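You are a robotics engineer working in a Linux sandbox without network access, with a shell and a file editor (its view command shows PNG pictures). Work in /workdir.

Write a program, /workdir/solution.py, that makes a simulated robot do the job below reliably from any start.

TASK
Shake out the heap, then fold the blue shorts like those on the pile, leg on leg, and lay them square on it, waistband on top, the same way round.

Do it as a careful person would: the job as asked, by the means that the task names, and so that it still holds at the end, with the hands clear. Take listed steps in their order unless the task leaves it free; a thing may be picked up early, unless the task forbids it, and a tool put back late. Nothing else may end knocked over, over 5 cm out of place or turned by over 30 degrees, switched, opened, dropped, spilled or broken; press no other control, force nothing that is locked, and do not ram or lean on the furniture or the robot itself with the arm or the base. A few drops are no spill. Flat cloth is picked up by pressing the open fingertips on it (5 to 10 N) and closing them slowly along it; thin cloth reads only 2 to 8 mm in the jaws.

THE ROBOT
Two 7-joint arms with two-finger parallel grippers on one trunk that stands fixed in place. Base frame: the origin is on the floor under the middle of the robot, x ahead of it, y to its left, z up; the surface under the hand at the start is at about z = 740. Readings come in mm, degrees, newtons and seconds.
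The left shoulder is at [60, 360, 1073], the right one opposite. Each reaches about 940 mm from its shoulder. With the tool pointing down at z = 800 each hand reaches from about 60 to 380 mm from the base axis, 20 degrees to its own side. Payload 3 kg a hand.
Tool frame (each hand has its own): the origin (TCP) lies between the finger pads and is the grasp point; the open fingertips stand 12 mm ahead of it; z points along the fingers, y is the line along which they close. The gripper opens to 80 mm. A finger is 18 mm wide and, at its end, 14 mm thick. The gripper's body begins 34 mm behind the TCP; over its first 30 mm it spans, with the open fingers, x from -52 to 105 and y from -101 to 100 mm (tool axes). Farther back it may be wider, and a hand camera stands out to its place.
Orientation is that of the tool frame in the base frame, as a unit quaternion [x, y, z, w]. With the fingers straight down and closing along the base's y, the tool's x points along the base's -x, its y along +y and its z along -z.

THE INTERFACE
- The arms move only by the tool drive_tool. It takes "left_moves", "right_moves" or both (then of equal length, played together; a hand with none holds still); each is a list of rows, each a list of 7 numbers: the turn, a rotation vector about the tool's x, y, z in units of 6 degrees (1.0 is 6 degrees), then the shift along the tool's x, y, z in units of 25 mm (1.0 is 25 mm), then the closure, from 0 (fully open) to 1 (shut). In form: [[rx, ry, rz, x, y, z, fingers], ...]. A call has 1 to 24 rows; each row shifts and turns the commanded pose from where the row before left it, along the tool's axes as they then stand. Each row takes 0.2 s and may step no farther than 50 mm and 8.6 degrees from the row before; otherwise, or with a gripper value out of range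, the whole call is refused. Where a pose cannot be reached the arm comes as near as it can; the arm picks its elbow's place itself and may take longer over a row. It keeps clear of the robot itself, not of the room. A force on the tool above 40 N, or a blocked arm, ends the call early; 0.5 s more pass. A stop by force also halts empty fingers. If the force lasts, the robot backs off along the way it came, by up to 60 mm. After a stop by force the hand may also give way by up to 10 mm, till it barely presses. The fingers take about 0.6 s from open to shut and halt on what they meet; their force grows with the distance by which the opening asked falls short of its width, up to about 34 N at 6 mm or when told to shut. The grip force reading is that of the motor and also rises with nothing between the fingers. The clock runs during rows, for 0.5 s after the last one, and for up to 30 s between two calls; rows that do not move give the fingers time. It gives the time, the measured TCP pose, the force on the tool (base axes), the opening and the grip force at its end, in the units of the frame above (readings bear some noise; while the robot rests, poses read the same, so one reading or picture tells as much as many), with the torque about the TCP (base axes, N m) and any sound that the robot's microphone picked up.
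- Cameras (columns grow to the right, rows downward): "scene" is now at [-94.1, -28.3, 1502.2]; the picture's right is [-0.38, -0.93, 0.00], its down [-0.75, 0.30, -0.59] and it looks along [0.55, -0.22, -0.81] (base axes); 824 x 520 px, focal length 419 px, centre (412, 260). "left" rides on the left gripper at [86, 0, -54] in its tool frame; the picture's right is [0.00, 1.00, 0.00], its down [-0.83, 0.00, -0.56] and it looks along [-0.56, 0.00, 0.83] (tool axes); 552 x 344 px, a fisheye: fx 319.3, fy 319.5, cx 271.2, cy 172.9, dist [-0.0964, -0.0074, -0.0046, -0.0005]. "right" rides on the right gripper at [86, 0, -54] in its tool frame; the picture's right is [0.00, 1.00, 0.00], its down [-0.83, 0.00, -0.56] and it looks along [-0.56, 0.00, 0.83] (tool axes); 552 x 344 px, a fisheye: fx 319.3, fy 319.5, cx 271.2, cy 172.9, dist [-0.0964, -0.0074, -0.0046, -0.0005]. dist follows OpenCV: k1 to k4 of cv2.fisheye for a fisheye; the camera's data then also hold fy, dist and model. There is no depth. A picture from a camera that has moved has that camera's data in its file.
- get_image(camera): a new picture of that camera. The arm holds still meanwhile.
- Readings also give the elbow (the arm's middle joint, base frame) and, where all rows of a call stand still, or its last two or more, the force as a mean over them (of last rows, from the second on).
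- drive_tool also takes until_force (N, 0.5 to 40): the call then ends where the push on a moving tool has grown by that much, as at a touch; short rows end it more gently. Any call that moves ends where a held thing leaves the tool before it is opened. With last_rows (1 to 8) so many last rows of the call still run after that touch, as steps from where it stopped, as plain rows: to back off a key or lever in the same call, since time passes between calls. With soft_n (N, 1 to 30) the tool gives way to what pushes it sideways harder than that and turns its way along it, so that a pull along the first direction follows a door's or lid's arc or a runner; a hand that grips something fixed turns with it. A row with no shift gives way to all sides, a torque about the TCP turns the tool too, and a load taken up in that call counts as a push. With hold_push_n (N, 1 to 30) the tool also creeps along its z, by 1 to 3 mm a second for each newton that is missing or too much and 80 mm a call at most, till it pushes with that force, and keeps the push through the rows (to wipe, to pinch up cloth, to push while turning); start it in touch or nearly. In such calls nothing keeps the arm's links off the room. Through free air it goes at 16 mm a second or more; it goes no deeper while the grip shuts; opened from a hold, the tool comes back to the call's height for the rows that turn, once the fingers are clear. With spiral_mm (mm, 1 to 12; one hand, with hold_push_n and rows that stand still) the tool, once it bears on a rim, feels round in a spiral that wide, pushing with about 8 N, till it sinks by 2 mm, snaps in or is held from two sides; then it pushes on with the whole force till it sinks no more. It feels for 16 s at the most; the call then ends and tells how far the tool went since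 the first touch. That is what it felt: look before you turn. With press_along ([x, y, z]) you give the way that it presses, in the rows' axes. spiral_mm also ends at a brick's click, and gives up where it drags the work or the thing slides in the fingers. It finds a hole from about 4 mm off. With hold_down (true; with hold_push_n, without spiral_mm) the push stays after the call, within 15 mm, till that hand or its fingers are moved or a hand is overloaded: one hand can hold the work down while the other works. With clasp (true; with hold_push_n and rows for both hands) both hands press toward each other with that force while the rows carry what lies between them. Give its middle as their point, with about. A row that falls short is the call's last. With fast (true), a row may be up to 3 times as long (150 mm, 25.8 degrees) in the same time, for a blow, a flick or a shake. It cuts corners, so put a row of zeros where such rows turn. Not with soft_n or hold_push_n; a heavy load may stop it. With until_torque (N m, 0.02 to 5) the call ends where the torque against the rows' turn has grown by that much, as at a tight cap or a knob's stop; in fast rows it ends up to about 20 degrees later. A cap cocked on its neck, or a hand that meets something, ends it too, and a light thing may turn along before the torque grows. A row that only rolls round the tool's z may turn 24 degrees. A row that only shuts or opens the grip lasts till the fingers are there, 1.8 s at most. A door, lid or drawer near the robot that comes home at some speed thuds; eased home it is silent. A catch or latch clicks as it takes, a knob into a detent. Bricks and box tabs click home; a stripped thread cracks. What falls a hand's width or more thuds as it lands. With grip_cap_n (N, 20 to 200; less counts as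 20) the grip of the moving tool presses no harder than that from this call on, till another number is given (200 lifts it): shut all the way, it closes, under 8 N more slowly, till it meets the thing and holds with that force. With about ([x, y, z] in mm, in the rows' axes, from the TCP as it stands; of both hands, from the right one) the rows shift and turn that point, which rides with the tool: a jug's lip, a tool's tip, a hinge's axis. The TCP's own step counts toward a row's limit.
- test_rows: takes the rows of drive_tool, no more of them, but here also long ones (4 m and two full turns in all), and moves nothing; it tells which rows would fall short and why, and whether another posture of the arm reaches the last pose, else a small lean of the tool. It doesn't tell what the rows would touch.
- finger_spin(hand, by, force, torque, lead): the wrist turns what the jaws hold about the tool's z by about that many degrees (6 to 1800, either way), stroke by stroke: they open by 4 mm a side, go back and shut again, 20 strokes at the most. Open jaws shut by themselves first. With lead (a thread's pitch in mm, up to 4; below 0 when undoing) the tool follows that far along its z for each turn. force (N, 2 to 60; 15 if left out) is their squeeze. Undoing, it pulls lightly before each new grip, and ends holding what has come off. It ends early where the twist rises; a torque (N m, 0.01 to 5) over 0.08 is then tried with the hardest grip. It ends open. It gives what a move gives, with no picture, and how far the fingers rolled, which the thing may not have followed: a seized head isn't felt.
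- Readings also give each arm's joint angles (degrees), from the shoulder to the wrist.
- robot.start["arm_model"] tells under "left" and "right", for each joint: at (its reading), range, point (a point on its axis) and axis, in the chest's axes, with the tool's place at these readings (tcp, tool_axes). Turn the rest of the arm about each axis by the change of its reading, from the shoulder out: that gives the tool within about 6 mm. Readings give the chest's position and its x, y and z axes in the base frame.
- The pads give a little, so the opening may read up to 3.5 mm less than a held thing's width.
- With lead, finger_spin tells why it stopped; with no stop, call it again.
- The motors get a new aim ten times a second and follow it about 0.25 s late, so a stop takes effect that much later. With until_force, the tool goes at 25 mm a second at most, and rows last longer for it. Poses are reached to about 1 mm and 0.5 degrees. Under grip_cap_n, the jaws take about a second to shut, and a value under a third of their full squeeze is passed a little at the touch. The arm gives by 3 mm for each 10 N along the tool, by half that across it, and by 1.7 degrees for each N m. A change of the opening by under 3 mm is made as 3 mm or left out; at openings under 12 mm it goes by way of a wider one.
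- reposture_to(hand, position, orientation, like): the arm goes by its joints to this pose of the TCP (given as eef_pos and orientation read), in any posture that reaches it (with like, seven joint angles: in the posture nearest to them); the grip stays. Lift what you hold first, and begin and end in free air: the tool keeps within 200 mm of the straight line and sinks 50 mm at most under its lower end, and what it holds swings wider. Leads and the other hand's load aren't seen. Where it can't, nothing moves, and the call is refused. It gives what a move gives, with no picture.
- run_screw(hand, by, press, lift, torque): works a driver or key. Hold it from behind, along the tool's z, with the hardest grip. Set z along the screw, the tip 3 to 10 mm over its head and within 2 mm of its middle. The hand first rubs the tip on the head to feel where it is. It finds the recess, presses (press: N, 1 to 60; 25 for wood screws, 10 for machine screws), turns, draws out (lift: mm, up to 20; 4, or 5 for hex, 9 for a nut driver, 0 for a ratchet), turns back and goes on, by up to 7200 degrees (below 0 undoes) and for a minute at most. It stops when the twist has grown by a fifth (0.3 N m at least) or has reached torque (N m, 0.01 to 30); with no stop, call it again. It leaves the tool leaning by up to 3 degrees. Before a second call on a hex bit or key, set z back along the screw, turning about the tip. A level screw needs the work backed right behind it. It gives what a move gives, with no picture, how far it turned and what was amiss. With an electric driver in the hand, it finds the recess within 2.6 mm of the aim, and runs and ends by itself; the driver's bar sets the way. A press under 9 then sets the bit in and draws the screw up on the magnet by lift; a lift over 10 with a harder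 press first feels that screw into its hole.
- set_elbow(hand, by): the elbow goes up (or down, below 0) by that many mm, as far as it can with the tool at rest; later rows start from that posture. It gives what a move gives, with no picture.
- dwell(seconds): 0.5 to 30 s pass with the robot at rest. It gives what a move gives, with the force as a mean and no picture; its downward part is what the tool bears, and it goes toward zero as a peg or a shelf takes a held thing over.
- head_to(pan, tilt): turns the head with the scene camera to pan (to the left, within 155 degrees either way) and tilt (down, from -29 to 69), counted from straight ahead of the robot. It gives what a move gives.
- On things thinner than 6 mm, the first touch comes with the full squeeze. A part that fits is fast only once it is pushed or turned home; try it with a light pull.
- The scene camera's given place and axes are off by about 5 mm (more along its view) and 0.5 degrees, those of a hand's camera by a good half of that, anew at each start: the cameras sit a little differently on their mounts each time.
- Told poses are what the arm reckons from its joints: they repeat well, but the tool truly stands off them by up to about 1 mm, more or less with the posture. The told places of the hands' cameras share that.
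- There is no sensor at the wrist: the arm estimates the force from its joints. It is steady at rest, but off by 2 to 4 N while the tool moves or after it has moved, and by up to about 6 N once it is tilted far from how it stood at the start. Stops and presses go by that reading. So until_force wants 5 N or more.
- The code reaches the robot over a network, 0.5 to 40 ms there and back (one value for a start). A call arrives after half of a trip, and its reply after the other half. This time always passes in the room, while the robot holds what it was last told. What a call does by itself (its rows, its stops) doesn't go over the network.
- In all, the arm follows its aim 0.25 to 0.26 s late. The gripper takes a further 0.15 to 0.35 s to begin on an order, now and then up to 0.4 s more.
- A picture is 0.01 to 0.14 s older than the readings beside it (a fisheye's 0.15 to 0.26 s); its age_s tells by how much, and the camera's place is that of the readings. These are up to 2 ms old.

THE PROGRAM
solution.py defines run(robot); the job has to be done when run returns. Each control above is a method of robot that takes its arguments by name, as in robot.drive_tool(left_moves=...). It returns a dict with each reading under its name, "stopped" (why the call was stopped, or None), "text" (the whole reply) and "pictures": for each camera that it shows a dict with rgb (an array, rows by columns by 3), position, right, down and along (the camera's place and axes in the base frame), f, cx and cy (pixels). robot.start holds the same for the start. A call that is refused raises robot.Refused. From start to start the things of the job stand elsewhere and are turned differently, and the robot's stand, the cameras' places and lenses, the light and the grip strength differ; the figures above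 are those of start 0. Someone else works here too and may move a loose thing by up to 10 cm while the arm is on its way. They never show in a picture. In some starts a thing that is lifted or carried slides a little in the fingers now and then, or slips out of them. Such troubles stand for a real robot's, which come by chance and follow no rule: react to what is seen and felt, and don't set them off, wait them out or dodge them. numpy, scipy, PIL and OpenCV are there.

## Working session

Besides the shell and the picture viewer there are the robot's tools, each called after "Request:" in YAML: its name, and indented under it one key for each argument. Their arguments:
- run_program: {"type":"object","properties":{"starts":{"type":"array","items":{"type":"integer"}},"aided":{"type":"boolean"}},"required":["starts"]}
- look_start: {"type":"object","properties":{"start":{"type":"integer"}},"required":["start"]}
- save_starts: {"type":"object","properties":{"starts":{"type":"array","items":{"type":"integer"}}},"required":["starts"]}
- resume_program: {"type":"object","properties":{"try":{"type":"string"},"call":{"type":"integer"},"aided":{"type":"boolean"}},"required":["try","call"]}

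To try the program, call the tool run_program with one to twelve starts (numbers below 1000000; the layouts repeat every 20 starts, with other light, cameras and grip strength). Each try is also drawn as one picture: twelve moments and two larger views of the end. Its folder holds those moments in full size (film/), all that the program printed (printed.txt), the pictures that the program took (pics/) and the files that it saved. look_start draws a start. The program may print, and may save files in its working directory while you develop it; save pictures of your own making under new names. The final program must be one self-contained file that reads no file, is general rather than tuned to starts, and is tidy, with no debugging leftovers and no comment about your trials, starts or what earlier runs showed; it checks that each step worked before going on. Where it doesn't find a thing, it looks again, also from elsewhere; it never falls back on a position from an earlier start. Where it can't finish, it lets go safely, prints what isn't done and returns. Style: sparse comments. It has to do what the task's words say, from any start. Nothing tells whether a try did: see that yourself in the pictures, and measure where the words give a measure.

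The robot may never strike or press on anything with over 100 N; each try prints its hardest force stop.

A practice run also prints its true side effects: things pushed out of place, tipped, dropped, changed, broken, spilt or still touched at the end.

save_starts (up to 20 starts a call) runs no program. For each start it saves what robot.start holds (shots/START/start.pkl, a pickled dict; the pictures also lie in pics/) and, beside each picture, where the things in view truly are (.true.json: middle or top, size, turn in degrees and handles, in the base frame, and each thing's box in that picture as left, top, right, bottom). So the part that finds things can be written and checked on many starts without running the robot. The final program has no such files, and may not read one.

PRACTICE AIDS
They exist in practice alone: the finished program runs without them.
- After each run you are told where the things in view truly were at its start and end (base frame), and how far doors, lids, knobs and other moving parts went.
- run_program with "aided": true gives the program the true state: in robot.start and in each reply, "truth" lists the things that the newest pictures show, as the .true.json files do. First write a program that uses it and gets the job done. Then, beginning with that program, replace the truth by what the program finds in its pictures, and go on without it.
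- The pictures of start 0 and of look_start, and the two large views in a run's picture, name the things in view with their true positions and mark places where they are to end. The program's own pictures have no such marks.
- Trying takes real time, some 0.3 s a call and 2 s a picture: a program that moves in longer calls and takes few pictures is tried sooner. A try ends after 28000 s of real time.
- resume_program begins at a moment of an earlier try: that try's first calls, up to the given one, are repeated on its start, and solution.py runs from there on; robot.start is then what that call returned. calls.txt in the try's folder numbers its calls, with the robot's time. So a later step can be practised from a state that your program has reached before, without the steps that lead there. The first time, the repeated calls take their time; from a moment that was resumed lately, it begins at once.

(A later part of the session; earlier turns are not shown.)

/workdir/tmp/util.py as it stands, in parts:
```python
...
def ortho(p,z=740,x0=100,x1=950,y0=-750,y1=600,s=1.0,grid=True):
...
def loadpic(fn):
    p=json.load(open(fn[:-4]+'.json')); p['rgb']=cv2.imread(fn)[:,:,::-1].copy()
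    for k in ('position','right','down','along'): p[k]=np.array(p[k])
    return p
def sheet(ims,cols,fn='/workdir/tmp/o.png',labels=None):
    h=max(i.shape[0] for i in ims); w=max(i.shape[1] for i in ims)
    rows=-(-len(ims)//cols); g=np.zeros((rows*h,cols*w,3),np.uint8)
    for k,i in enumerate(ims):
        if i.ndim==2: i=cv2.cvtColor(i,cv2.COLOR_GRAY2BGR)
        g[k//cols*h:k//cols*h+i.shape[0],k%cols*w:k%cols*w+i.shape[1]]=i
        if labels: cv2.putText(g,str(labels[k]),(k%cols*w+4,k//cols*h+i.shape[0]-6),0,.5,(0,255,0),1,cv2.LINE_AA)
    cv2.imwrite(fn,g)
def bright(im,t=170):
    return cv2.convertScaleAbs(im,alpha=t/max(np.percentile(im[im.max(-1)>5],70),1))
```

```bash
cd /workdir; cat src/c_job.py
```

```text
LOOK = ((320, -300, 1250), down(0, -2), 0)
ASIDE = ((420, -620, 1100), down(0), 0)
PARK = ((390, 230, 1130), down(0, -4), 0)
PILE_TOP = TABLE + 32
TIME_LIMIT = 1800


def closing_yaw(hand, outward):
    """The yaw that closes the jaws along outward, with the wrist near its middle."""
    easy = -55 if hand == "left" else 55
    return (heading(outward) - easy + 180) % 180 - 90 + easy


class Job:
    def __init__(self, robot):
        self.arms = Arms(robot)
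        self.tint = {}
        self.pile = None
        self.setbacks = 0

    def view(self, hand, **where):
        """A new top view from that hand, and what is blue in it."""
        view = View(self.arms.picture(hand), **where)
        if hand not in self.tint:
            self.tint[hand] = view.table_tint()
        return view, view.blue(self.tint[hand])

    def beside_pile(self, hand, **where):
        view, blue = self.view(hand, **where)
        return view.shapes(blue & ~view.inside(self.pile.shape.outline, 18), least=400)

    def cloth(self, hand, around=None, **where):
        if around is not None:
            where.update(box=(around[0] - 100, around[0] + 100, around[1] - 100, around[1] + 100), cell=1.0)
        shapes = self.beside_pile(hand, **where)
        if not shapes:
            raise Setback("the shorts are not in view")
        return shapes[0]

    def stand_back(self):
        arms = self.arms
        lift = {hand: above(arms.at(hand), max(arms.at(hand)[2], 880)) for hand in HANDS}
        arms.move(step=90, rest=1, left=[(lift["left"],), PARK], right=[(lift["right"],), (lift["right"] + 60 * UP,), LOOK])
        for hand in HANDS:
            arms.unwind(hand)

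    def find_pile(self):
        for shift in ((0, 0, 0), (0, 90, 70), (-40, -90, 110)):
            if any(shift):
                self.arms.move(left=(np.add(PARK[0], shift),), rest=1)
            view, blue = self.view("left", z=PILE_TOP - 2, cell=1.5)
            shapes = sorted(view.shapes(blue, least=50000), key=lambda shape: -shape.middle[1])
            pile = find_folded_shorts(shapes[0]) if shapes else None
            if pile:
                self.pile = pile
                return self.note(f"pile {pile.corner.round()} {heading(pile.far):.1f} {pile.depth:.0f} {pile.width:.0f}")
        raise Setback("the pile is not in view")

    def pinch(self, grips):
        """Takes an edge with each of these hands, after a close look at it."""
        arms = self.arms
        frames = {hand: pinch_frame(hand, grip.point, closing_yaw(hand, grip.outward), grip.lean, grip.roll)
                  for hand, grip in grips.items()}
        if any(frame is None for frame in frames.values()):
            raise Setback("an edge lies out of reach")
        hover = {hand: (above(grip.point, TOUCH + 95), frames[hand], opened(grip.opening)) for hand, grip in grips.items()}
        for hand in sorted(grips, reverse=True):
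            arms.move(step=90, rest=1, **{hand: [(hover[hand][0] + 70 * UP, *hover[hand][1:]), hover[hand]]})
            if len(grips) > 1:
                arms.raise_elbow(hand)
        empty = list(grips)
        for deeper in (0, 8, 16):
            ways = {}
            for hand in empty:
                grip = grips[hand]
                point = grip.place(self.cloth(hand, around=grip.point))
                if point is None:
                    raise Setback("the edge is not where it was seen")
                point = point - grip.outward * (grip.depth + deeper)
                ways[hand] = [(above(point, TOUCH + 50), frames[hand]), (above(point, TOUCH + 14),), (above(point, TOUCH + 3),)]
            arms.move(**ways)
            arms.press_and_shut(ways)
            with suppress(Setback):
                arms.move(step=12, rest=1, **{hand: (arms.at(hand) + 24 * UP,) for hand in ways})
            self.note("tug")
            empty = [hand for hand in grips if not arms.holds(hand) or arms.width(hand) < 1.4]
            if not empty:
                return
            arms.move(rest=1, **{hand: [(None, None, hover[hand][2]), hover[hand]] for hand in empty})
        raise Setback("the fingers did not catch the edge")

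    def sweep_off(self, outwards, length=60):
        """Lets go, and strokes the edges that stood in the jaws flat."""
        arms = self.arms
        arms.move(**{hand: (None, None, opened(16)) for hand in outwards})
        ways = {}
        for hand, outward in outwards.items():
            ends = [arms.at(hand) + above(stroke * outward, -2) for stroke in range(0, length + 1, 5)]
            ways[hand] = ([end for end in ends if reachable(hand, end, arms.frame(hand))] or ends[:1])[-1],
        arms.move(step=12, **ways)

    def grab(self, hand, point):
        """Feels its way down onto crumpled cloth and takes a fold of it."""
        arms = self.arms
        arms.move(step=70, **{hand: [(above(point, 1000), down(0), opened(56)), (above(point, 900),)]})
        arms.move(**{hand: (above(point, TOUCH + 70),)})
        arms.move(step=5, until_force=6, **{hand: (above(point, TOUCH + 3),)})
        arms.press_and_shut([hand])
        if not arms.holds(hand):
            raise Setback("the fingers did not catch the heap")

    def pick_heap(self, shape):
        self.arms.move(step=90, right=(above(np.minimum(shape.thickest(), (760, 0)), 1030), down(0)), rest=1)
        shape = self.cloth("right", z=TABLE + 30)
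        point = shape.thickest()
        if self.setbacks % 2:
            tip = shape.farthest_from(point)
            point = tip - 35 * shape.pointing(tip)
        self.grab("right", np.clip(point, (290, -640), (810, 0)))

    def shake_and_trail(self):
        """Shakes what the right hand holds and draws it out on the table; gives its free tip."""
        arms = self.arms
        top = np.array([430.0, -280, 1470])
        arms.move(step=70, right=[(arms.at("right") + 200 * UP,), (top, down(60))])
        arms.move(step=130, right=[(top + dz * UP,) for dz in (-120, 0) * 3])
        arms.move(right=((360, -100, 1460),), rest=2)
        arms.move(right=((760, -550, 950), down(45)))
        arms.raise_elbow("right")
        arms.move(step=90, left=((335, -105, 1100), down(-48, 6), 0), rest=1)
        shape = self.cloth("left")
        return tip_grip(shape, shape.extreme(towards(132)))

    def string_out(self, shape):
        """The lowest tip of hanging cloth is a corner: takes the shorts by two of those."""
        arms = self.arms
        self.pick_heap(shape)
        for regrasps in range(4):
            tip = self.shake_and_trail()
            length = np.linalg.norm(tip.point - arms.at("right")[:2])
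            self.note(f"trail {length:.0f} {tip.point.round()}")
            if length < 170:
                raise Setback("the shorts still hang in a bunch")
            if length > 440 or regrasps == 3:
                return self.pinch({"left": tip})
            arms.move(step=70, left=PARK, right=((740, -520, 800),))
            arms.move(right=[(None, None, 0), ((740, -520, 940),)])
            self.pinch({"right": tip})

    def shake_and_lay(self, widest, farthest):
        """Shakes the shorts between both hands, then draws them over the table's front edge and lays them down."""
        arms = self.arms
        span = float(np.clip(arms.span() - 25, 260, widest - 30))
        arms.move(**{hand: (above(arms.at(hand), max(arms.at(hand)[2], 900)),) for hand in HANDS})
        arms.move_pair([(500, -280, 1310)], span, step=70)
        taut = arms.move_pair([(500, -280, 1310)], widest, step=max((widest - span) / 46, 2), until_force=6)
        span = arms.span() - 6 * taut
        self.note(f"span {span:.0f}")
        if max(map(arms.shoulder_twist, HANDS)) > 90:
            raise Setback("an arm is too twisted to come near the trunk")
        arms.move_pair([(560, -280, 1350), (450, -280, 1280)] * 2, span, step=140)
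        arms.move_pair([(185, -290, 1300)], span, rest=1)
        arms.move_pair([(185, -290, 1110)], span, rest=1)
        arms.move_pair([(430, -290, 1010), (farthest - 40, -290, 815), (farthest, -290, TOUCH + 9)], span)
        self.sweep_off({hand: towards(0) for hand in HANDS}, 40)

    def fold_legs(self, marks):
        """Turns the left half over onto the right half, by the ends of its side seam."""
        arms = self.arms
        self.pinch({"left": Grip(marks["hem"][1], marks["left"], 1), "right": Grip(marks["waist"][1], marks["left"], -1)})
        near = 335
        far = near + np.sqrt(min(arms.span() + 5, 415) ** 2 - 130 ** 2)
        arms.move(step=35, left=[(arms.at("left") + 90 * UP,), ((near, 165, 900), down())],
                  right=[(arms.at("right") + (0, 15, 50),), ((far, 50, 840), down())])
        arms.move(step=35, rest=1, left=[((near, 25, 900),), ((near, -110, 870),), ((near - 10, -325, 830),)],
                  right=[((far, -30, 880),), ((far, -110, 875),), ((far, -205, 815),)])
        corners = {}
        for hand, offset, direction in (("left", (-20, -95), (-1, -1)), ("right", (18, -90), (1, -0.7))):
            expected = arms.at(hand)[:2] + offset
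            shape = self.cloth(hand, around=expected)
            clear = shape.outline[:, 1] < arms.at(hand)[1] - 40
            corners[hand] = shape.extreme(direction, clear) if clear.any() else None
            if corners[hand] is None or np.linalg.norm(corners[hand] - expected) > 75:
                raise Setback("the lower leg is not where it should be")
        self.note(f"lower {corners['left'].round()} {corners['right'].round()}")
        ahead = towards(heading(corners["right"] - corners["left"]) - 15)
        ends = {"left": corners["left"] + 26 * ahead + 21 * left_of(ahead),
                "right": corners["right"] - 25 * ahead + 25 * left_of(ahead)}
        arms.move(step=25, **{hand: (above(end, TOUCH + 11),) for hand, end in ends.items()})
        self.note("folded")
        self.sweep_off({hand: -left_of(ahead) for hand in HANDS})

    def put_on_pile(self, doubled):
        """Lifts the doubled shorts at the cross fold and draws them onto the pile, legs underneath."""
        arms = self.arms
        self.find_pile()
        pile = self.pile
        ahead = doubled.depth - (pile.depth - 19)
        self.pinch({"left": Grip(doubled.at(ahead, 0), doubled.left, depth=10, opening=44, roll=-4),
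                    "right": Grip(doubled.at(ahead + 5, doubled.widths([ahead + 5])[0]), -doubled.left, depth=19, opening=58, roll=4)})
        span = max(arms.span() - 3, 218)

        def carry(corners, yaw):
            across = above(towards(yaw - 90), 0)
            arms.move(step=35, left=[(corner, down(yaw, 0, -8)) for corner in corners],
                      right=[(corner + span * across, down(yaw, 0, 8)) for corner in corners])

        carry([arms.at("left") + (0, 0, 100), arms.at("left") + (60, 0, 315)], heading(doubled.far))
        self.note("lifted")
        carry([above(pile.at(ahead, 22), PILE_TOP + height) for ahead, height in
               ((pile.depth + 70, 330), (pile.depth + 70, 260), (70, 60), (25, 28))], heading(pile.far))
        self.note("laid")
        # The left hand keeps the shorts in place while the right one strokes its edge out.
        self.sweep_off({"right": -pile.left}, 65)
        arms.move(right=(arms.at("right") + 100 * UP,), left=(None, None, opened(20)))
        arms.move(step=7, left=[(arms.at("left") + above(14 * pile.left, 0),), (arms.at("left") + above(20 * pile.left, 35),)])

    def lies_neatly(self):
        pile = self.pile
        self.arms.move(step=70, left=(above(pile.at(145, 145), 1135), down(heading(pile.far), -26)), rest=1)
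        view, blue = self.view("left", z=PILE_TOP + 14, cell=1.5, box=(225, 880, -300, 520))
        shapes = view.shapes(blue, least=50000)
        if not shapes:
            return False
        ahead, across = ((shapes[0].outline - pile.corner) @ way for way in (pile.far, -pile.left))
        beyond = np.array([-ahead.min(), ahead.max() - pile.depth, -across.min(), across.max() - pile.width])
        self.note(f"end {beyond.round()}")
        return np.all(beyond < (16, 27, 17, 28))

    def let_go(self):
        """Lays what is held on the free part of the table."""
        arms = self.arms
        holding = [hand for hand in HANDS if arms.holds(hand)]
        if holding:
            arms.move(**{hand: (above(arms.at(hand), max(arms.at(hand)[2], 900)),) for hand in holding})
        if len(holding) == 2:
            arms.move_pair([(480, -300, 1250), (620, -300, 830)], max(arms.span() - 10, 230))
        elif holding:
            y = -220 if holding == ["left"] else -380
            other, = set(HANDS) - set(holding)
            arms.move(step=70, **{other: [(arms.at(other) + 80 * UP, None, 0), PARK if other == "left" else ASIDE]})
            arms.move(**{holding[0]: [((450, y, 1380), down()), ((600, y, 850),)]})
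        if max(arms.closure.values()) > 0.9:
            arms.move(left=(None, None, 0), right=(None, None, 0))

    def step(self, done):
        """Does what the shorts need next, and tells how they were left."""
        if self.pile is None:
            self.find_pile()
        shapes = self.beside_pile("right")
        if done == "pile" or not shapes or shapes[0].area < 15000 or shapes[0].thickest()[1] > -20:
            shapes = self.beside_pile("left")
            aside = done != "pile" and shapes and shapes[0].area > 15000
            self.grab("left", shapes[0].thickest() if aside else self.pile.at(130, 100))
            return "fetched"
        shape = shapes[0]
        marks, doubled = find_open_shorts(shape), find_doubled_shorts(shape)
        band = find_waistband(shape, towards(180)) if shape.area > 120000 else None
        if band and abs((band[0].point + band[1].point)[1] / 2 + 290) > 110:
            band = None
        self.note(f"look {done} {shape.area / 1000:.0f} {marks['sizes'].round().astype(int) if marks and done == 'waist' else ''} {doubled.sizes.round().astype(int) if done == 'legs' else ''}")
        if done in ("legs", "setback") and doubled.ok:
            self.put_on_pile(doubled)
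            return "pile"
        if done in ("waist", "setback") and marks and marks["flat"]:
            self.fold_legs(marks)
            return "legs"
        if done == "waist" and marks and shape.area > 170000:
            self.pinch({hand: tip_grip(shape, shape.extreme(towards(way))) for hand, way in zip(HANDS, (130, -130))})
            self.shake_and_lay(540, 755)
            return "hems"
        if done in ("tips", "hems", "setback") and band:
            self.pinch(dict(zip(HANDS, band)))
            self.shake_and_lay(385, 730)
            return "waist"
        if done == "tips":
            tip = shape.extreme(towards(180))
            tips = sorted((tip, shape.farthest_from(tip)), key=lambda point: -point[1])
            self.pinch({hand: tip_grip(shape, point) for hand, point in zip(HANDS, tips)})
            self.shake_and_lay(540, 755)
            return "hems"
        self.string_out(shape)
        self.shake_and_lay(540, 755)
        return "tips"

    def work(self):
        done = "heap"
        for _ in range(50):
            try:
                self.let_go()
                self.stand_back()
                if done == "pile" and self.lies_neatly():
                    return True
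                if self.arms.state["clock"] > TIME_LIMIT - 400 * (done == "pile"):
                    break
                done = self.step(done)
            except Setback as setback:
                print(f"Trying again: {setback}.")
                self.setbacks += 1
                done = "heap" if done in ("heap", "setback") else "setback"
        with suppress(Setback):
            self.let_go()
            self.stand_back()
        return False


def run(robot):
    if not Job(robot).work():
        print("Not done: the shorts do not lie neatly folded on the pile.")
```

```bash
cd /workdir; cat src/z_dev.py; cat dev/lim.py; ls tmp; ls
```

```text
def _note(s): open("log.txt", "a").write(s + "\n")
_f = lambda v: "[" + " ".join(f"{x:.0f}" for x in v) + "]"
def _line(arms, tag):
    r = arms.state
    s = f"{tag} t={r['clock']:.0f} n={_N[0]}"
    for h in HANDS:
        s += f" {h[0].upper()}{_f(r[h + '_eef_pos'])} w{r[h + '_width']:.1f} F{_f(r[h + '_ft_force'])}"
    for t in r.get("truth", []) or []:
        if t.get("name", "").startswith("blue"):
            s += " | " + " ".join(_f(c) for c in t["own_corners"]) + f" o{t['lies_open']} top{t['top_z']:.0f}"
            for h in HANDS:
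                if arms.holds(h):
                    d = np.linalg.norm(np.array(t["own_corners"]) - arms.at(h), axis=1)
                    s += f" {h[0].upper()}={['h0', 'h1', 'w1', 'w0'][d.argmin()]}+{d.min():.0f}"
    _note(s)
_N = [0]
Job.note = lambda self, text: _line(self.arms, text)
_play = Arms.play
def _logged_play(self, tracks, **kw):
    try:
        return _play(self, tracks, **kw)
    except Setback as e:
        _line(self, "SETBACK " + str(e)[:90] + " goal " + " ".join(_f(t[-1][0]) for t in tracks.values()))
        raise
    finally:
        extra = [l for l in self.state["text"].split("\n") if not l.startswith(("stops so", "left_", "right_", "chest", "head", "clock", "truth", "left joints", "right joints"))]
        if extra: _note(f"   note t={self.state['clock']} {str(extra)[:300]}")
        if "hold_push_n" in kw: _line(self, "pinch")
Arms.play = _logged_play
class _Counting:
    def __init__(self, robot): self._r = robot
    def __getattr__(self, name):
        v = getattr(self._r, name)
        if name in ("start", "Refused"): return v
        def call(**kw):
            out = v(**kw); _N[0] += 1
            return out
        return call
_run = run
def run(robot):
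    (_experiment if "_experiment" in globals() else _run)(_Counting(robot))
def _joints(arms, tag):
    r = arms.state
    _note(f"J {tag} n={_N[0]} " + " ".join(f"{h[0].upper()}{_f(r[h + '_eef_pos'])} q{_f(r[h + '_joint angles'])} e{_f(r[h + '_elbow'])}" for h in HANDS))
_pair = Arms.move_pair
def _logged_pair(self, middles, span, **kw):
    try:
        return _pair(self, middles, span, **kw)
    finally:
        _joints(self, "pair")
Arms.move_pair = _logged_pair
TIME_LIMIT = 330
def _experiment(robot):
    job = Job(robot)
    job.work()
    if job.arms.at("left")[0] > 410 or abs(job.arms.at("left")[1] - 230) > 5 or "\nend " in open("log.txt").read():
        try:
            job.stand_back(); job.step("pile"); job.note("fetch"); job.let_go(); job.stand_back(); job.note(f"look fetched {job.cloth('right').area / 1000:.0f}")
        except Setback as e:
            print("fetch:", e)
all.png
brief.py
ends.py
ends2.py
fake.py
kin.py
last.py
looks.py
marks.py
o.png
o2.png
offs.py
pinches.py
seq.py
util.py
dev
mk.sh
pics
runs
shots
solution.py
src
start0
tmp
```

View /workdir/tmp/o.png

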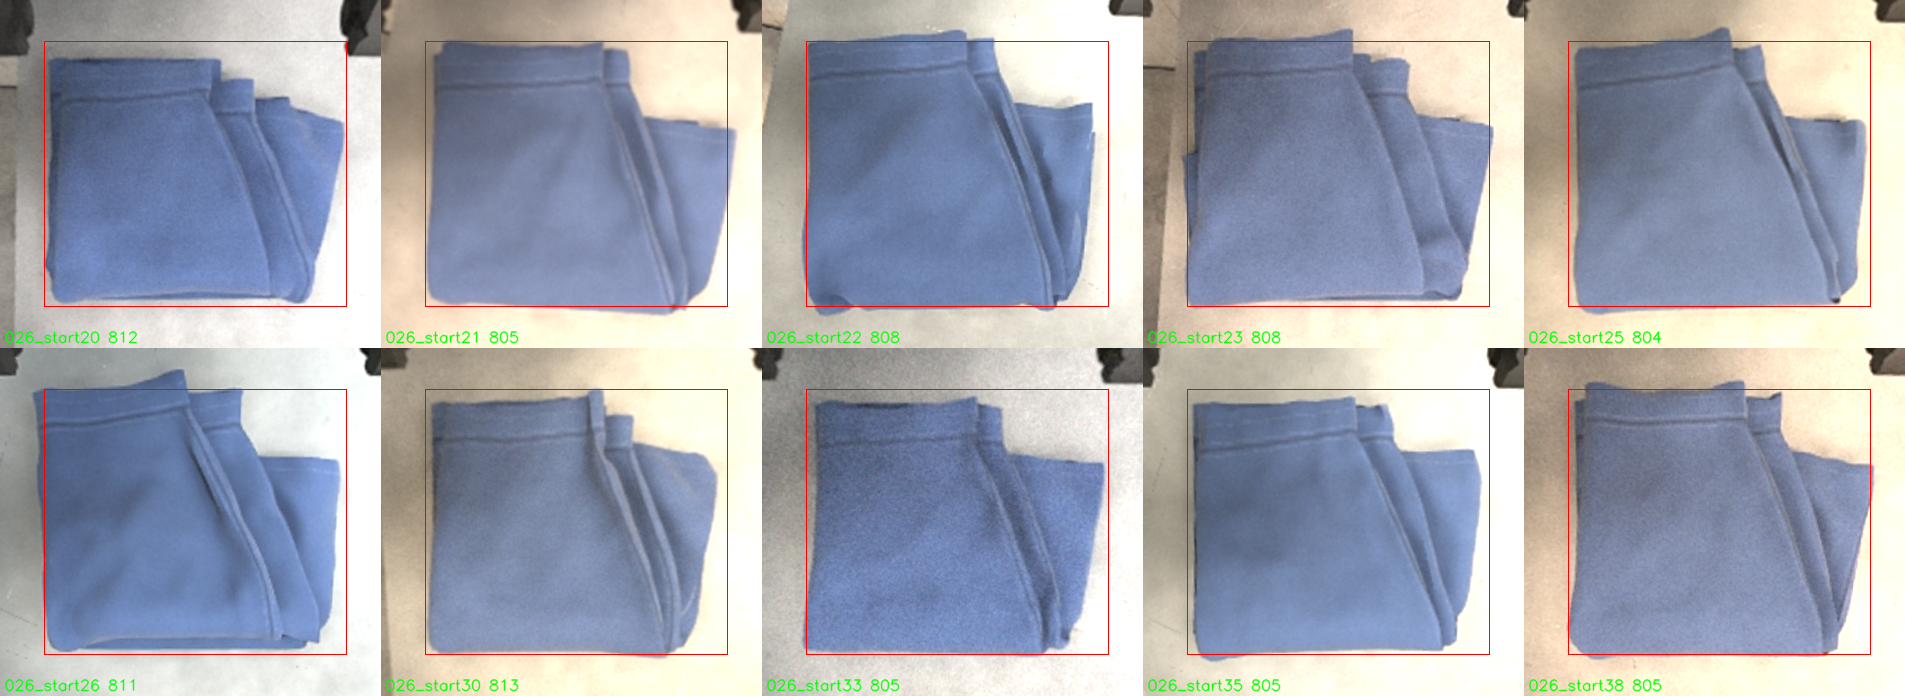

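```bash
cd /workdir; ls runs | tail -15; ls runs/026_start20; ls runs/026_start20/pics | head -50; cat tmp/ends2.py; cat tmp/brief.py; cat tmp/util.py; python3 tmp/brief.py 026 20 23
```

```text
023_start9
024_start18
025_start18
026_start20
026_start21
026_start22
026_start23
026_start25
026_start26
026_start28
026_start30
026_start33
026_start34
026_start35
026_start38
calls.txt
film
film.png
log.txt
pics
printed.txt
solution.py
000_left.json
000_left.png
000_right.json
000_right.png
000_scene.json
000_scene.png
002_left.json
002_left.png
003_right.json
003_right.png
005_right.json
005_right.png
021_left.json
021_left.png
026_right.json
026_right.png
040_left.json
040_left.png
042_left.json
042_left.png
063_right.json
063_right.png
069_left.json
069_left.png
070_right.json
070_right.png
090_right.json
090_right.png
096_left.json
096_left.png
097_right.json
097_right.png
105_left.json
105_left.png
106_right.json
106_right.png
112_right.json
112_right.png
113_left.json
113_left.png
119_left.json
119_left.png
120_right.json
120_right.png
138_left.json
138_left.png
140_right.json
140_right.png
141_left.json
141_left.png
import sys,glob,re
from util import *
ims=[];lb=[]
for pat in sys.argv[1:]:
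  for d in sorted(glob.glob(f'/workdir/runs/{pat}*'),key=lambda d:(d.split('_')[0],int(d.split('start')[1]))):
    log=open(d+'/log.txt').read()
    if '\nend ' not in log: continue
    fs=[f for f in sorted(glob.glob(d+'/pics/*left.png'))]
    ps=[p for p in map(loadpic,fs) if p['position'][2]>1190 and p['along'][2]<-.97]
    m=re.findall(r'pile \[\s*(\S+?)\.?\s+(\S+?)\.?\] (\S+) (\S+) (\S+)',log)[-1]; p=ps[-1]
    c=np.array([float(m[0]),float(m[1])]); a=np.radians(float(m[2])); far=np.array([np.cos(a),np.sin(a)]); left=np.array([-far[1],far[0]])
    S=1.05; A,B=np.meshgrid(np.arange(320,-45,-S),np.arange(-50,350,S),indexing='ij')
    uv=project(p,np.dstack([c+A[...,None]*far-B[...,None]*left,np.full(A.shape,786)])).astype(np.float32)
    im=cv2.remap(np.ascontiguousarray(p['rgb'][:,:,::-1]),uv[...,0],uv[...,1],cv2.INTER_CUBIC)
    im=cv2.convertScaleAbs(im,alpha=165/np.median(im[100:250,100:250,0]))
    P=lambda a,b:(int((b+50)/S),int((320-a)/S))
    cv2.rectangle(im,P(-2,-3),P(276,314),(0,0,255),1)
    top=re.findall(r'\nend .*top(\d+)',log)
    ims.append(im); lb.append(d.split('/')[-1]+' '+(top[-1] if top else ''))
sheet(ims,min(4 if len(ims)<9 else 5,len(ims)),labels=lb)
import sys,glob,re
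run=sys.argv[1]; only=sys.argv[2].split(',') if len(sys.argv)>2 else None
for d in sorted(glob.glob(f'/workdir/runs/{run}_*'),key=lambda d:int(d.split('start')[1])):
    if only and d.split('start')[1] not in only: continue
    out=[]
    for l in open(d+'/log.txt'):
        w=l.split()
        n=re.search(r' n=(\d+)',l); n=n and n[1]
        g=''.join(re.findall(r' [LR]=\S+',l)); ws='/'.join(x for x in re.findall(r' w(\S+) F',l) if float(x)<20)
        o=re.search(r' o(0\.\d+)',l); o=o[1][1:] if o else ''
        if w[0]=='look': out.append(f'\n  #{n} '+re.sub(r'\s+',' ',l[5:l.index(' t=')]).replace('None','-').replace('[ ','[')+o)
        elif w[0]=='pinch' and ws: out.append(f'p{ws}')
        elif w[0]=='tug' and out[-1][0]=='p' and any(abs(float(a)-float(b))>1.5 for a,b in zip(ws.split('/'),out[-1][1:].split('/'))): out[-1]+='>'+ws
        elif w[0]=='end': out.append(f'END#{n} '+re.sub(r'[\s.]+',' ',l[4:l.index(' t=')])+re.search(r' top\d+|$',l)[0])
        elif w[0] in('trail',): out.append(f't{w[1]}')
        elif w[0] in('span',): out.append(f's{w[1]}{g}')
        elif w[0]=='SETBACK': out.append(f'!{n} '+l[8:l.index(' t=')].replace('the cloth slipped from the','slip'))
        elif w[0] in('laid',): out.append(f'{w[0]}#{n}({ws})')
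    print(d.split('/')[-1],' '.join(out))
import pickle, cv2, numpy as np, json
def project(p, P):
    d=np.asarray(P,float)-np.asarray(p['position'])
    x,y,z=d@np.asarray(p['right']),d@np.asarray(p['down']),d@np.asarray(p['along'])
    if p.get('model')=='fisheye':
        r=np.hypot(x,y)+1e-9; t=np.arctan2(r,z); k=p['dist']
        td=t*(1+k[0]*t**2+k[1]*t**4+k[2]*t**6+k[3]*t**8)
        td=np.where(t>1.3,10,td)
        return np.stack([p['cx']+p['f']*td*x/r,p['cy']+p['fy']*td*y/r],-1)
    return np.stack([p['cx']+p['f']*x/z,p['cy']+p['f']*y/z],-1)
def ortho(p,z=740,x0=100,x1=950,y0=-750,y1=600,s=1.0,grid=True):
    xs=np.arange(x1,x0,-s); ys=np.arange(y1,y0,-s)
    X,Y=np.meshgrid(xs,ys,indexing='ij')
    uv=project(p,np.stack([X,Y,np.full_like(X,z)],-1)).astype(np.float32)
    im=cv2.remap(np.ascontiguousarray(p['rgb'][:,:,::-1]),uv[...,0],uv[...,1],cv2.INTER_CUBIC)
    if grid:
        for x in range(int(np.ceil(x0/100))*100,int(x1),100):
            r=int((x1-x)/s); cv2.line(im,(0,r),(12,r),(0,255,255),1); cv2.putText(im,str(x),(14,r+4),0,.4,(0,255,255),1)
            for y in range(int(np.ceil(y0/100))*100,int(y1),100):
                c=int((y1-y)/s); cv2.drawMarker(im,(c,r),(0,255,255),cv2.MARKER_CROSS,5,1)
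        for y in range(int(np.ceil(y0/100))*100,int(y1),100):
            c=int((y1-y)/s); cv2.putText(im,str(y),(c-12,12),0,.4,(0,255,255),1)
    return im
def start(i): return pickle.load(open(f'/workdir/shots/{i}/start.pkl','rb'))
def loadpic(fn):
    p=json.load(open(fn[:-4]+'.json')); p['rgb']=cv2.imread(fn)[:,:,::-1].copy()
    for k in ('position','right','down','along'): p[k]=np.array(p[k])
    return p
def sheet(ims,cols,fn='/workdir/tmp/o.png',labels=None):
    h=max(i.shape[0] for i in ims); w=max(i.shape[1] for i in ims)
    rows=-(-len(ims)//cols); g=np.zeros((rows*h,cols*w,3),np.uint8)
    for k,i in enumerate(ims):
        if i.ndim==2: i=cv2.cvtColor(i,cv2.COLOR_GRAY2BGR)
        g[k//cols*h:k//cols*h+i.shape[0],k%cols*w:k%cols*w+i.shape[1]]=i
        if labels: cv2.putText(g,str(labels[k]),(k%cols*w+4,k//cols*h+i.shape[0]-6),0,.5,(0,255,0),1,cv2.LINE_AA)
    cv2.imwrite(fn,g)
def bright(im,t=170):
    return cv2.convertScaleAbs(im,alpha=t/max(np.percentile(im[im.max(-1)>5],70),1))
026_start20 
  #3 heap 49 .18 p3.9 t269 p6.3>2.4 t549 p2.4 p2.4 p3.6/2.4 s540 L=h1+13 R=h0+79 
  #50 tips 181 .72 p2.7/2.4 s331 L=w1+14 R=w0+40 
  #71 waist 226 [360 285 -19 226 478 337 241 182 492 345 257 191] .92 p8.4/8.1>2.1/3.0 
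  #90 legs 123 [473 123 187 243 272 312 2].5 p10.2/4.2>8.7/2.4 laid#105(8.7/2.4) END#112 [-4 2 1 19 ] top812 p6.6 
  #127 fetched 51.21
```

```bash
cd /workdir; cat shots/0/pics/000_left.true.json | head -120; for s in 20 21 22 23 25 26 30 33 35 38; do echo s$s; grep -E '^(folded|look legs|lifted|end)' runs/026_start$s/log.txt | tail -4 | sed -E 's/F\[[^]]*\]//g' | cut -c1-260; done
```

```text
{"time_s": 0.0, "things": [{"name": "blue work shorts", "centre": [463.0, -174.0, 774.0], "corners": [[348.0, -115.0, 755.0], [351.0, -223.0, 743.0], [542.0, -314.0, 769.0], [525.0, -44.0, 773.0]], "top_z": 839.0, "own_corners": [[484.0, -218.0, 741.0], [495.0, -106.0, 741.0], [501.0, -96.0, 766.0], [501.0, -213.0, 762.0]], "lies_open": 0.18, "neck": [462.0, -91.0, 784.0], "box": [34, 10, 226, 194]}, {"name": "folded work shorts", "centre": [559.0, 233.0, 764.0], "size": [317.0, 278.0, 16.0], "yaw": -88.0, "tilt": 0, "foot_top_z": [756.0, 772.0], "box": [300, 70, 503, 239]}, {"name": "folded work shorts", "centre": [549.0, 229.0, 748.0], "size": [317.0, 278.0, 16.0], "yaw": -90.0, "tilt": 0, "foot_top_z": [737.0, 758.0], "box": [329, 70, 445, 233]}]}s20
folded t=156 n=86 L[323 -393 768] w2.1  R[733 -256 767] w3.0  | [295 -419 745] [310 -394 763] [750 -255 758] [743 -256 744] o0.49 top772 L=h1+14 R=w1+19
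look legs 123  [473 123 187 243 272 312   2] t=163 n=90 L[390 231 1128] w80.1  R[319 -298 1248] w80.1  | [294 -418 744] [309 -406 759] [753 -262 754] [743 -255 746] o0.5 top771
lifted t=185 n=103 L[570 -116 1090] w8.7  R[582 -353 1091] w2.4  | [572 -399 862] [548 -348 849] [636 -249 850] [602 -298 872] o0.12 top1092 L=w1+283 R=w0+226
end [-4.  2.  1. 19.] t=203 n=112 L[562 238 1135] w79.8  R[319 -300 1250] w79.5  | [625 76 765] [648 126 772] [685 220 786] [661 179 793] o0.3 top812
s21
folded t=176 n=88 L[313 -379 768] w2.7  R[717 -263 768] w8.2  | [280 -407 755] [287 -377 769] [736 -259 764] [739 -286 749] o0.49 top782 L=h1+26 R=w1+20
look legs 120  [462 120 198 247 272 313   3] t=183 n=92 L[389 230 1131] w79.6  R[320 -300 1249] w79.9  | [279 -417 751] [286 -396 758] [736 -272 767] [740 -285 748] o0.5 top769
lifted t=204 n=105 L[541 -120 1092] w6.1  R[550 -350 1094] w6.8  | [564 -401 893] [524 -385 907] [620 -269 853] [571 -304 846] o0.13 top1096 L=w1+293 R=h1+191
end [ 8. 12.  2. 21.] t=224 n=114 L[501 209 1135] w79.9  R[321 -299 1251] w79.9  | [576 39 777] [550 71 773] [638 196 795] [639 171 779] o0.32 top805
s22
folded t=156 n=86 L[318 -376 768] w2.6  R[716 -253 766] w7.7  | [279 -399 747] [294 -370 763] [740 -253 763] [725 -262 752] o0.48 top777 L=h1+25 R=w0+19
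look legs 116  [464 116 189 238 265 301   3] t=164 n=90 L[390 229 1132] w79.6  R[320 -302 1250] w79.6  | [279 -398 746] [295 -396 753] [744 -262 754] [726 -262 751] o0.48 top775
lifted t=179 n=102 L[541 -115 1088] w4.2  R[546 -338 1090] w3.5  | [549 -373 883] [498 -365 917] [600 -251 851] [556 -278 863] o0.14 top1101 L=w0+279 R=h1+182
end [ 9. 19.  8. -6.] t=198 n=111 L[519 218 1134] w80.1  R[321 -300 1250] w79.4  | [610 87 784] [555 91 773] [659 229 782] [655 207 788] o0.31 top808
s23
folded t=163 n=86 L[314 -374 767] w7.8  R[726 -252 767] w8.1  | [277 -396 754] [294 -366 766] [744 -248 764] [735 -277 754] o0.5 top771 L=h1+22 R=w1+19
look legs 122  [464 122 190 248 280 310   2] t=170 n=90 L[390 230 1130] w80.0  R[319 -298 1250] w80.0  | [276 -400 753] [293 -386 768] [747 -265 754] [736 -277 754] o0.5 top769
lifted t=186 n=103 L[551 -107 1090] w5.6  R[552 -350 1092] w3.4  | [479 -387 891] [462 -330 878] [613 -248 844] [546 -307 866] o0.14 top1100 L=w1+291 R=h0+217
end [ 1. 19.  7. 12.] t=210 n=112 L[559 254 1135] w79.7  R[320 -300 1250] w80.0  | [612 94 772] [610 163 774] [700 242 786] [669 182 787] o0.31 top808
s25
folded t=159 n=86 L[337 -387 768] w2.8  R[729 -236 767] w3.4  | [300 -405 746] [313 -384 769] [743 -236 770] [739 -246 753] o0.49 top777 L=h1+25 R=w1+15
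look legs 117  [462 117 182 247 278 304   2] t=165 n=90 L[389 232 1126] w79.8  R[320 -301 1250] w80.1  | [301 -410 742] [318 -427 754] [750 -273 756] [745 -262 753] o0.48 top770
lifted t=182 n=102 L[555 -124 1089] w3.6  R[566 -361 1092] w3.4  | [563 -404 898] [526 -396 909] [627 -273 846] [591 -300 860] o0.14 top1093 L=w0+292 R=h1+190
end [ 8. 23. -3.  7.] t=199 n=111 L[487 164 1135] w80.1  R[318 -300 1250] w80.1  | [521 2 787] [499 18 773] [629 134 783] [607 111 789] o0.31 top804
s26
folded t=297 n=156 L[343 -403 767] w3.4  R[738 -271 766] w8.6  | [326 -404 764] [312 -430 752] [762 -296 749] [760 -266 756] o0.51 top777 L=h0+17 R=w0+25
look legs 123  [466 123 190 250 284 330   2] t=305 n=160 L[392 229 1130] w80.0  R[320 -301 1252] w79.5  | [325 -418 756] [311 -433 750] [762 -296 748] [760 -271 762] o0.51 top774
lifted t=326 n=173 L[566 -116 1091] w5.4  R[566 -364 1091] w2.6  | [533 -365 871] [593 -394 890] [641 -285 846] [636 -219 834] o0.13 top1098 L=w0+286 R=h1+205
end [-3. 30. 14.  4.] t=343 n=182 L[508 178 1135] w79.8  R[320 -301 1250] w79.5  | [516 49 793] [539 11 777] [630 96 779] [658 166 791] o0.31 top811
s30
folded t=167 n=87 L[321 -380 768] w3.4  R[721 -241 767] w8.7  | [289 -397 751] [295 -380 761] [737 -239 754] [730 -243 748] o0.48 top780 L=h1+26 R=w1+21
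look legs 119  [470 119 183 237 266 300   2] t=175 n=91 L[391 230 1130] w80.0  R[320 -301 1250] w79.9  | [289 -397 750] [294 -386 751] [746 -253 765] [731 -248 746] o0.48 top775
lifted t=193 n=104 L[553 -113 1089] w10.1  R[566 -335 1091] w3.9  | [578 -370 874] [544 -365 893] [652 -259 868] [585 -291 867] o0.13 top1094 L=w1+283 R=h1+202
end [ 3. 13.  0.  1.] t=213 n=113 L[540 222 1134] w80.0  R[322 -300 1250] w80.0  | [590 74 767] [568 89 774] [662 193 804] [641 156 788] o0.29 top813
s33
folded t=168 n=88 L[317 -380 767] w2.3  R[723 -256 767] w7.6  | [282 -412 752] [285 -377 756] [741 -254 767] [731 -262 749] o0.49 top773 L=h1+34 R=w1+18
look legs 121  [468 121 186 242 272 316   2] t=175 n=92 L[388 230 1132] w80.0  R[318 -301 1248] w79.6  | [282 -415 753] [288 -382 758] [746 -266 756] [731 -262 747] o0.49 top771
lifted t=191 n=105 L[561 -119 1088] w3.7  R[565 -339 1090] w4.4  | [553 -392 875] [537 -364 891] [628 -273 870] [592 -284 880] o0.14 top1094 L=w0+267 R=h1+202
end [ 2.  6.  6. 12.] t=209 n=114 L[570 161 1134] w79.8  R[319 -301 1249] w80.0  | [608 -5 773] [585 35 774] [685 120 801] [676 99 788] o0.31 top805
s35
folded t=295 n=154 L[325 -391 768] w2.6  R[733 -259 767] w3.8  | [304 -416 753] [313 -390 776] [752 -257 758] [752 -283 753] o0.5 top776 L=h1+15 R=w1+21
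look legs 123  [474 123 200 247 278 322   3] t=302 n=158 L[393 229 1131] w79.7  R[320 -302 1250] w80.0  | [304 -420 753] [308 -410 762] [755 -268 758] [752 -285 752] o0.5 top767
lifted t=318 n=171 L[570 -109 1089] w3.8  R[572 -344 1088] w4.5  | [597 -375 872] [556 -374 884] [637 -256 851] [585 -296 857] o0.14 top1091 L=w1+287 R=h1+207
end [ 7.  4. -3.  6.] t=340 n=180 L[525 193 1135] w80.0  R[321 -300 1250] w80.0  | [561 24 769] [519 43 783] [645 144 790] [632 111 784] o0.31 top805
s38
folded t=167 n=87 L[335 -396 768] w2.5  R[738 -270 767] w3.6  | [308 -398 754] [306 -424 755] [756 -292 753] [751 -270 769] o0.49 top770 L=h0+30 R=w0+13
look legs 121  [464 121 196 246 272 315   5] t=174 n=91 L[390 231 1128] w80.0  R[322 -298 1251] w80.0  | [309 -404 756] [305 -433 751] [756 -292 752] [754 -281 758] o0.49 top772
lifted t=190 n=103 L[558 -121 1089] w7.9  R[570 -356 1089] w3.8  | [536 -381 898] [570 -412 886] [627 -314 858] [637 -282 851] o0.14 top1095 L=w0+298 R=h0+196
end [ 5. 18.  2. 16.] t=208 n=112 L[566 156 1135] w79.6  R[321 -300 1250] w79.6  | [575 18 774] [593 -23 781] [682 63 786] [696 101 794] o0.32 top805
```

```bash
cd /workdir/tmp; cat > pilev.py <<'E'
from util import *
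ims=[]
for f in ['026_start20/pics/002_left.png','026_start21/pics/002_left.png','026_start33/pics/002_left.png']:
    p=loadpic('/workdir/runs/'+f)
    ims.append(bright(ortho(p,770,330,850,-50,480,0.8,False)))
sheet(ims,3)
E
python3 pilev.py
```

```text
(no output)
```

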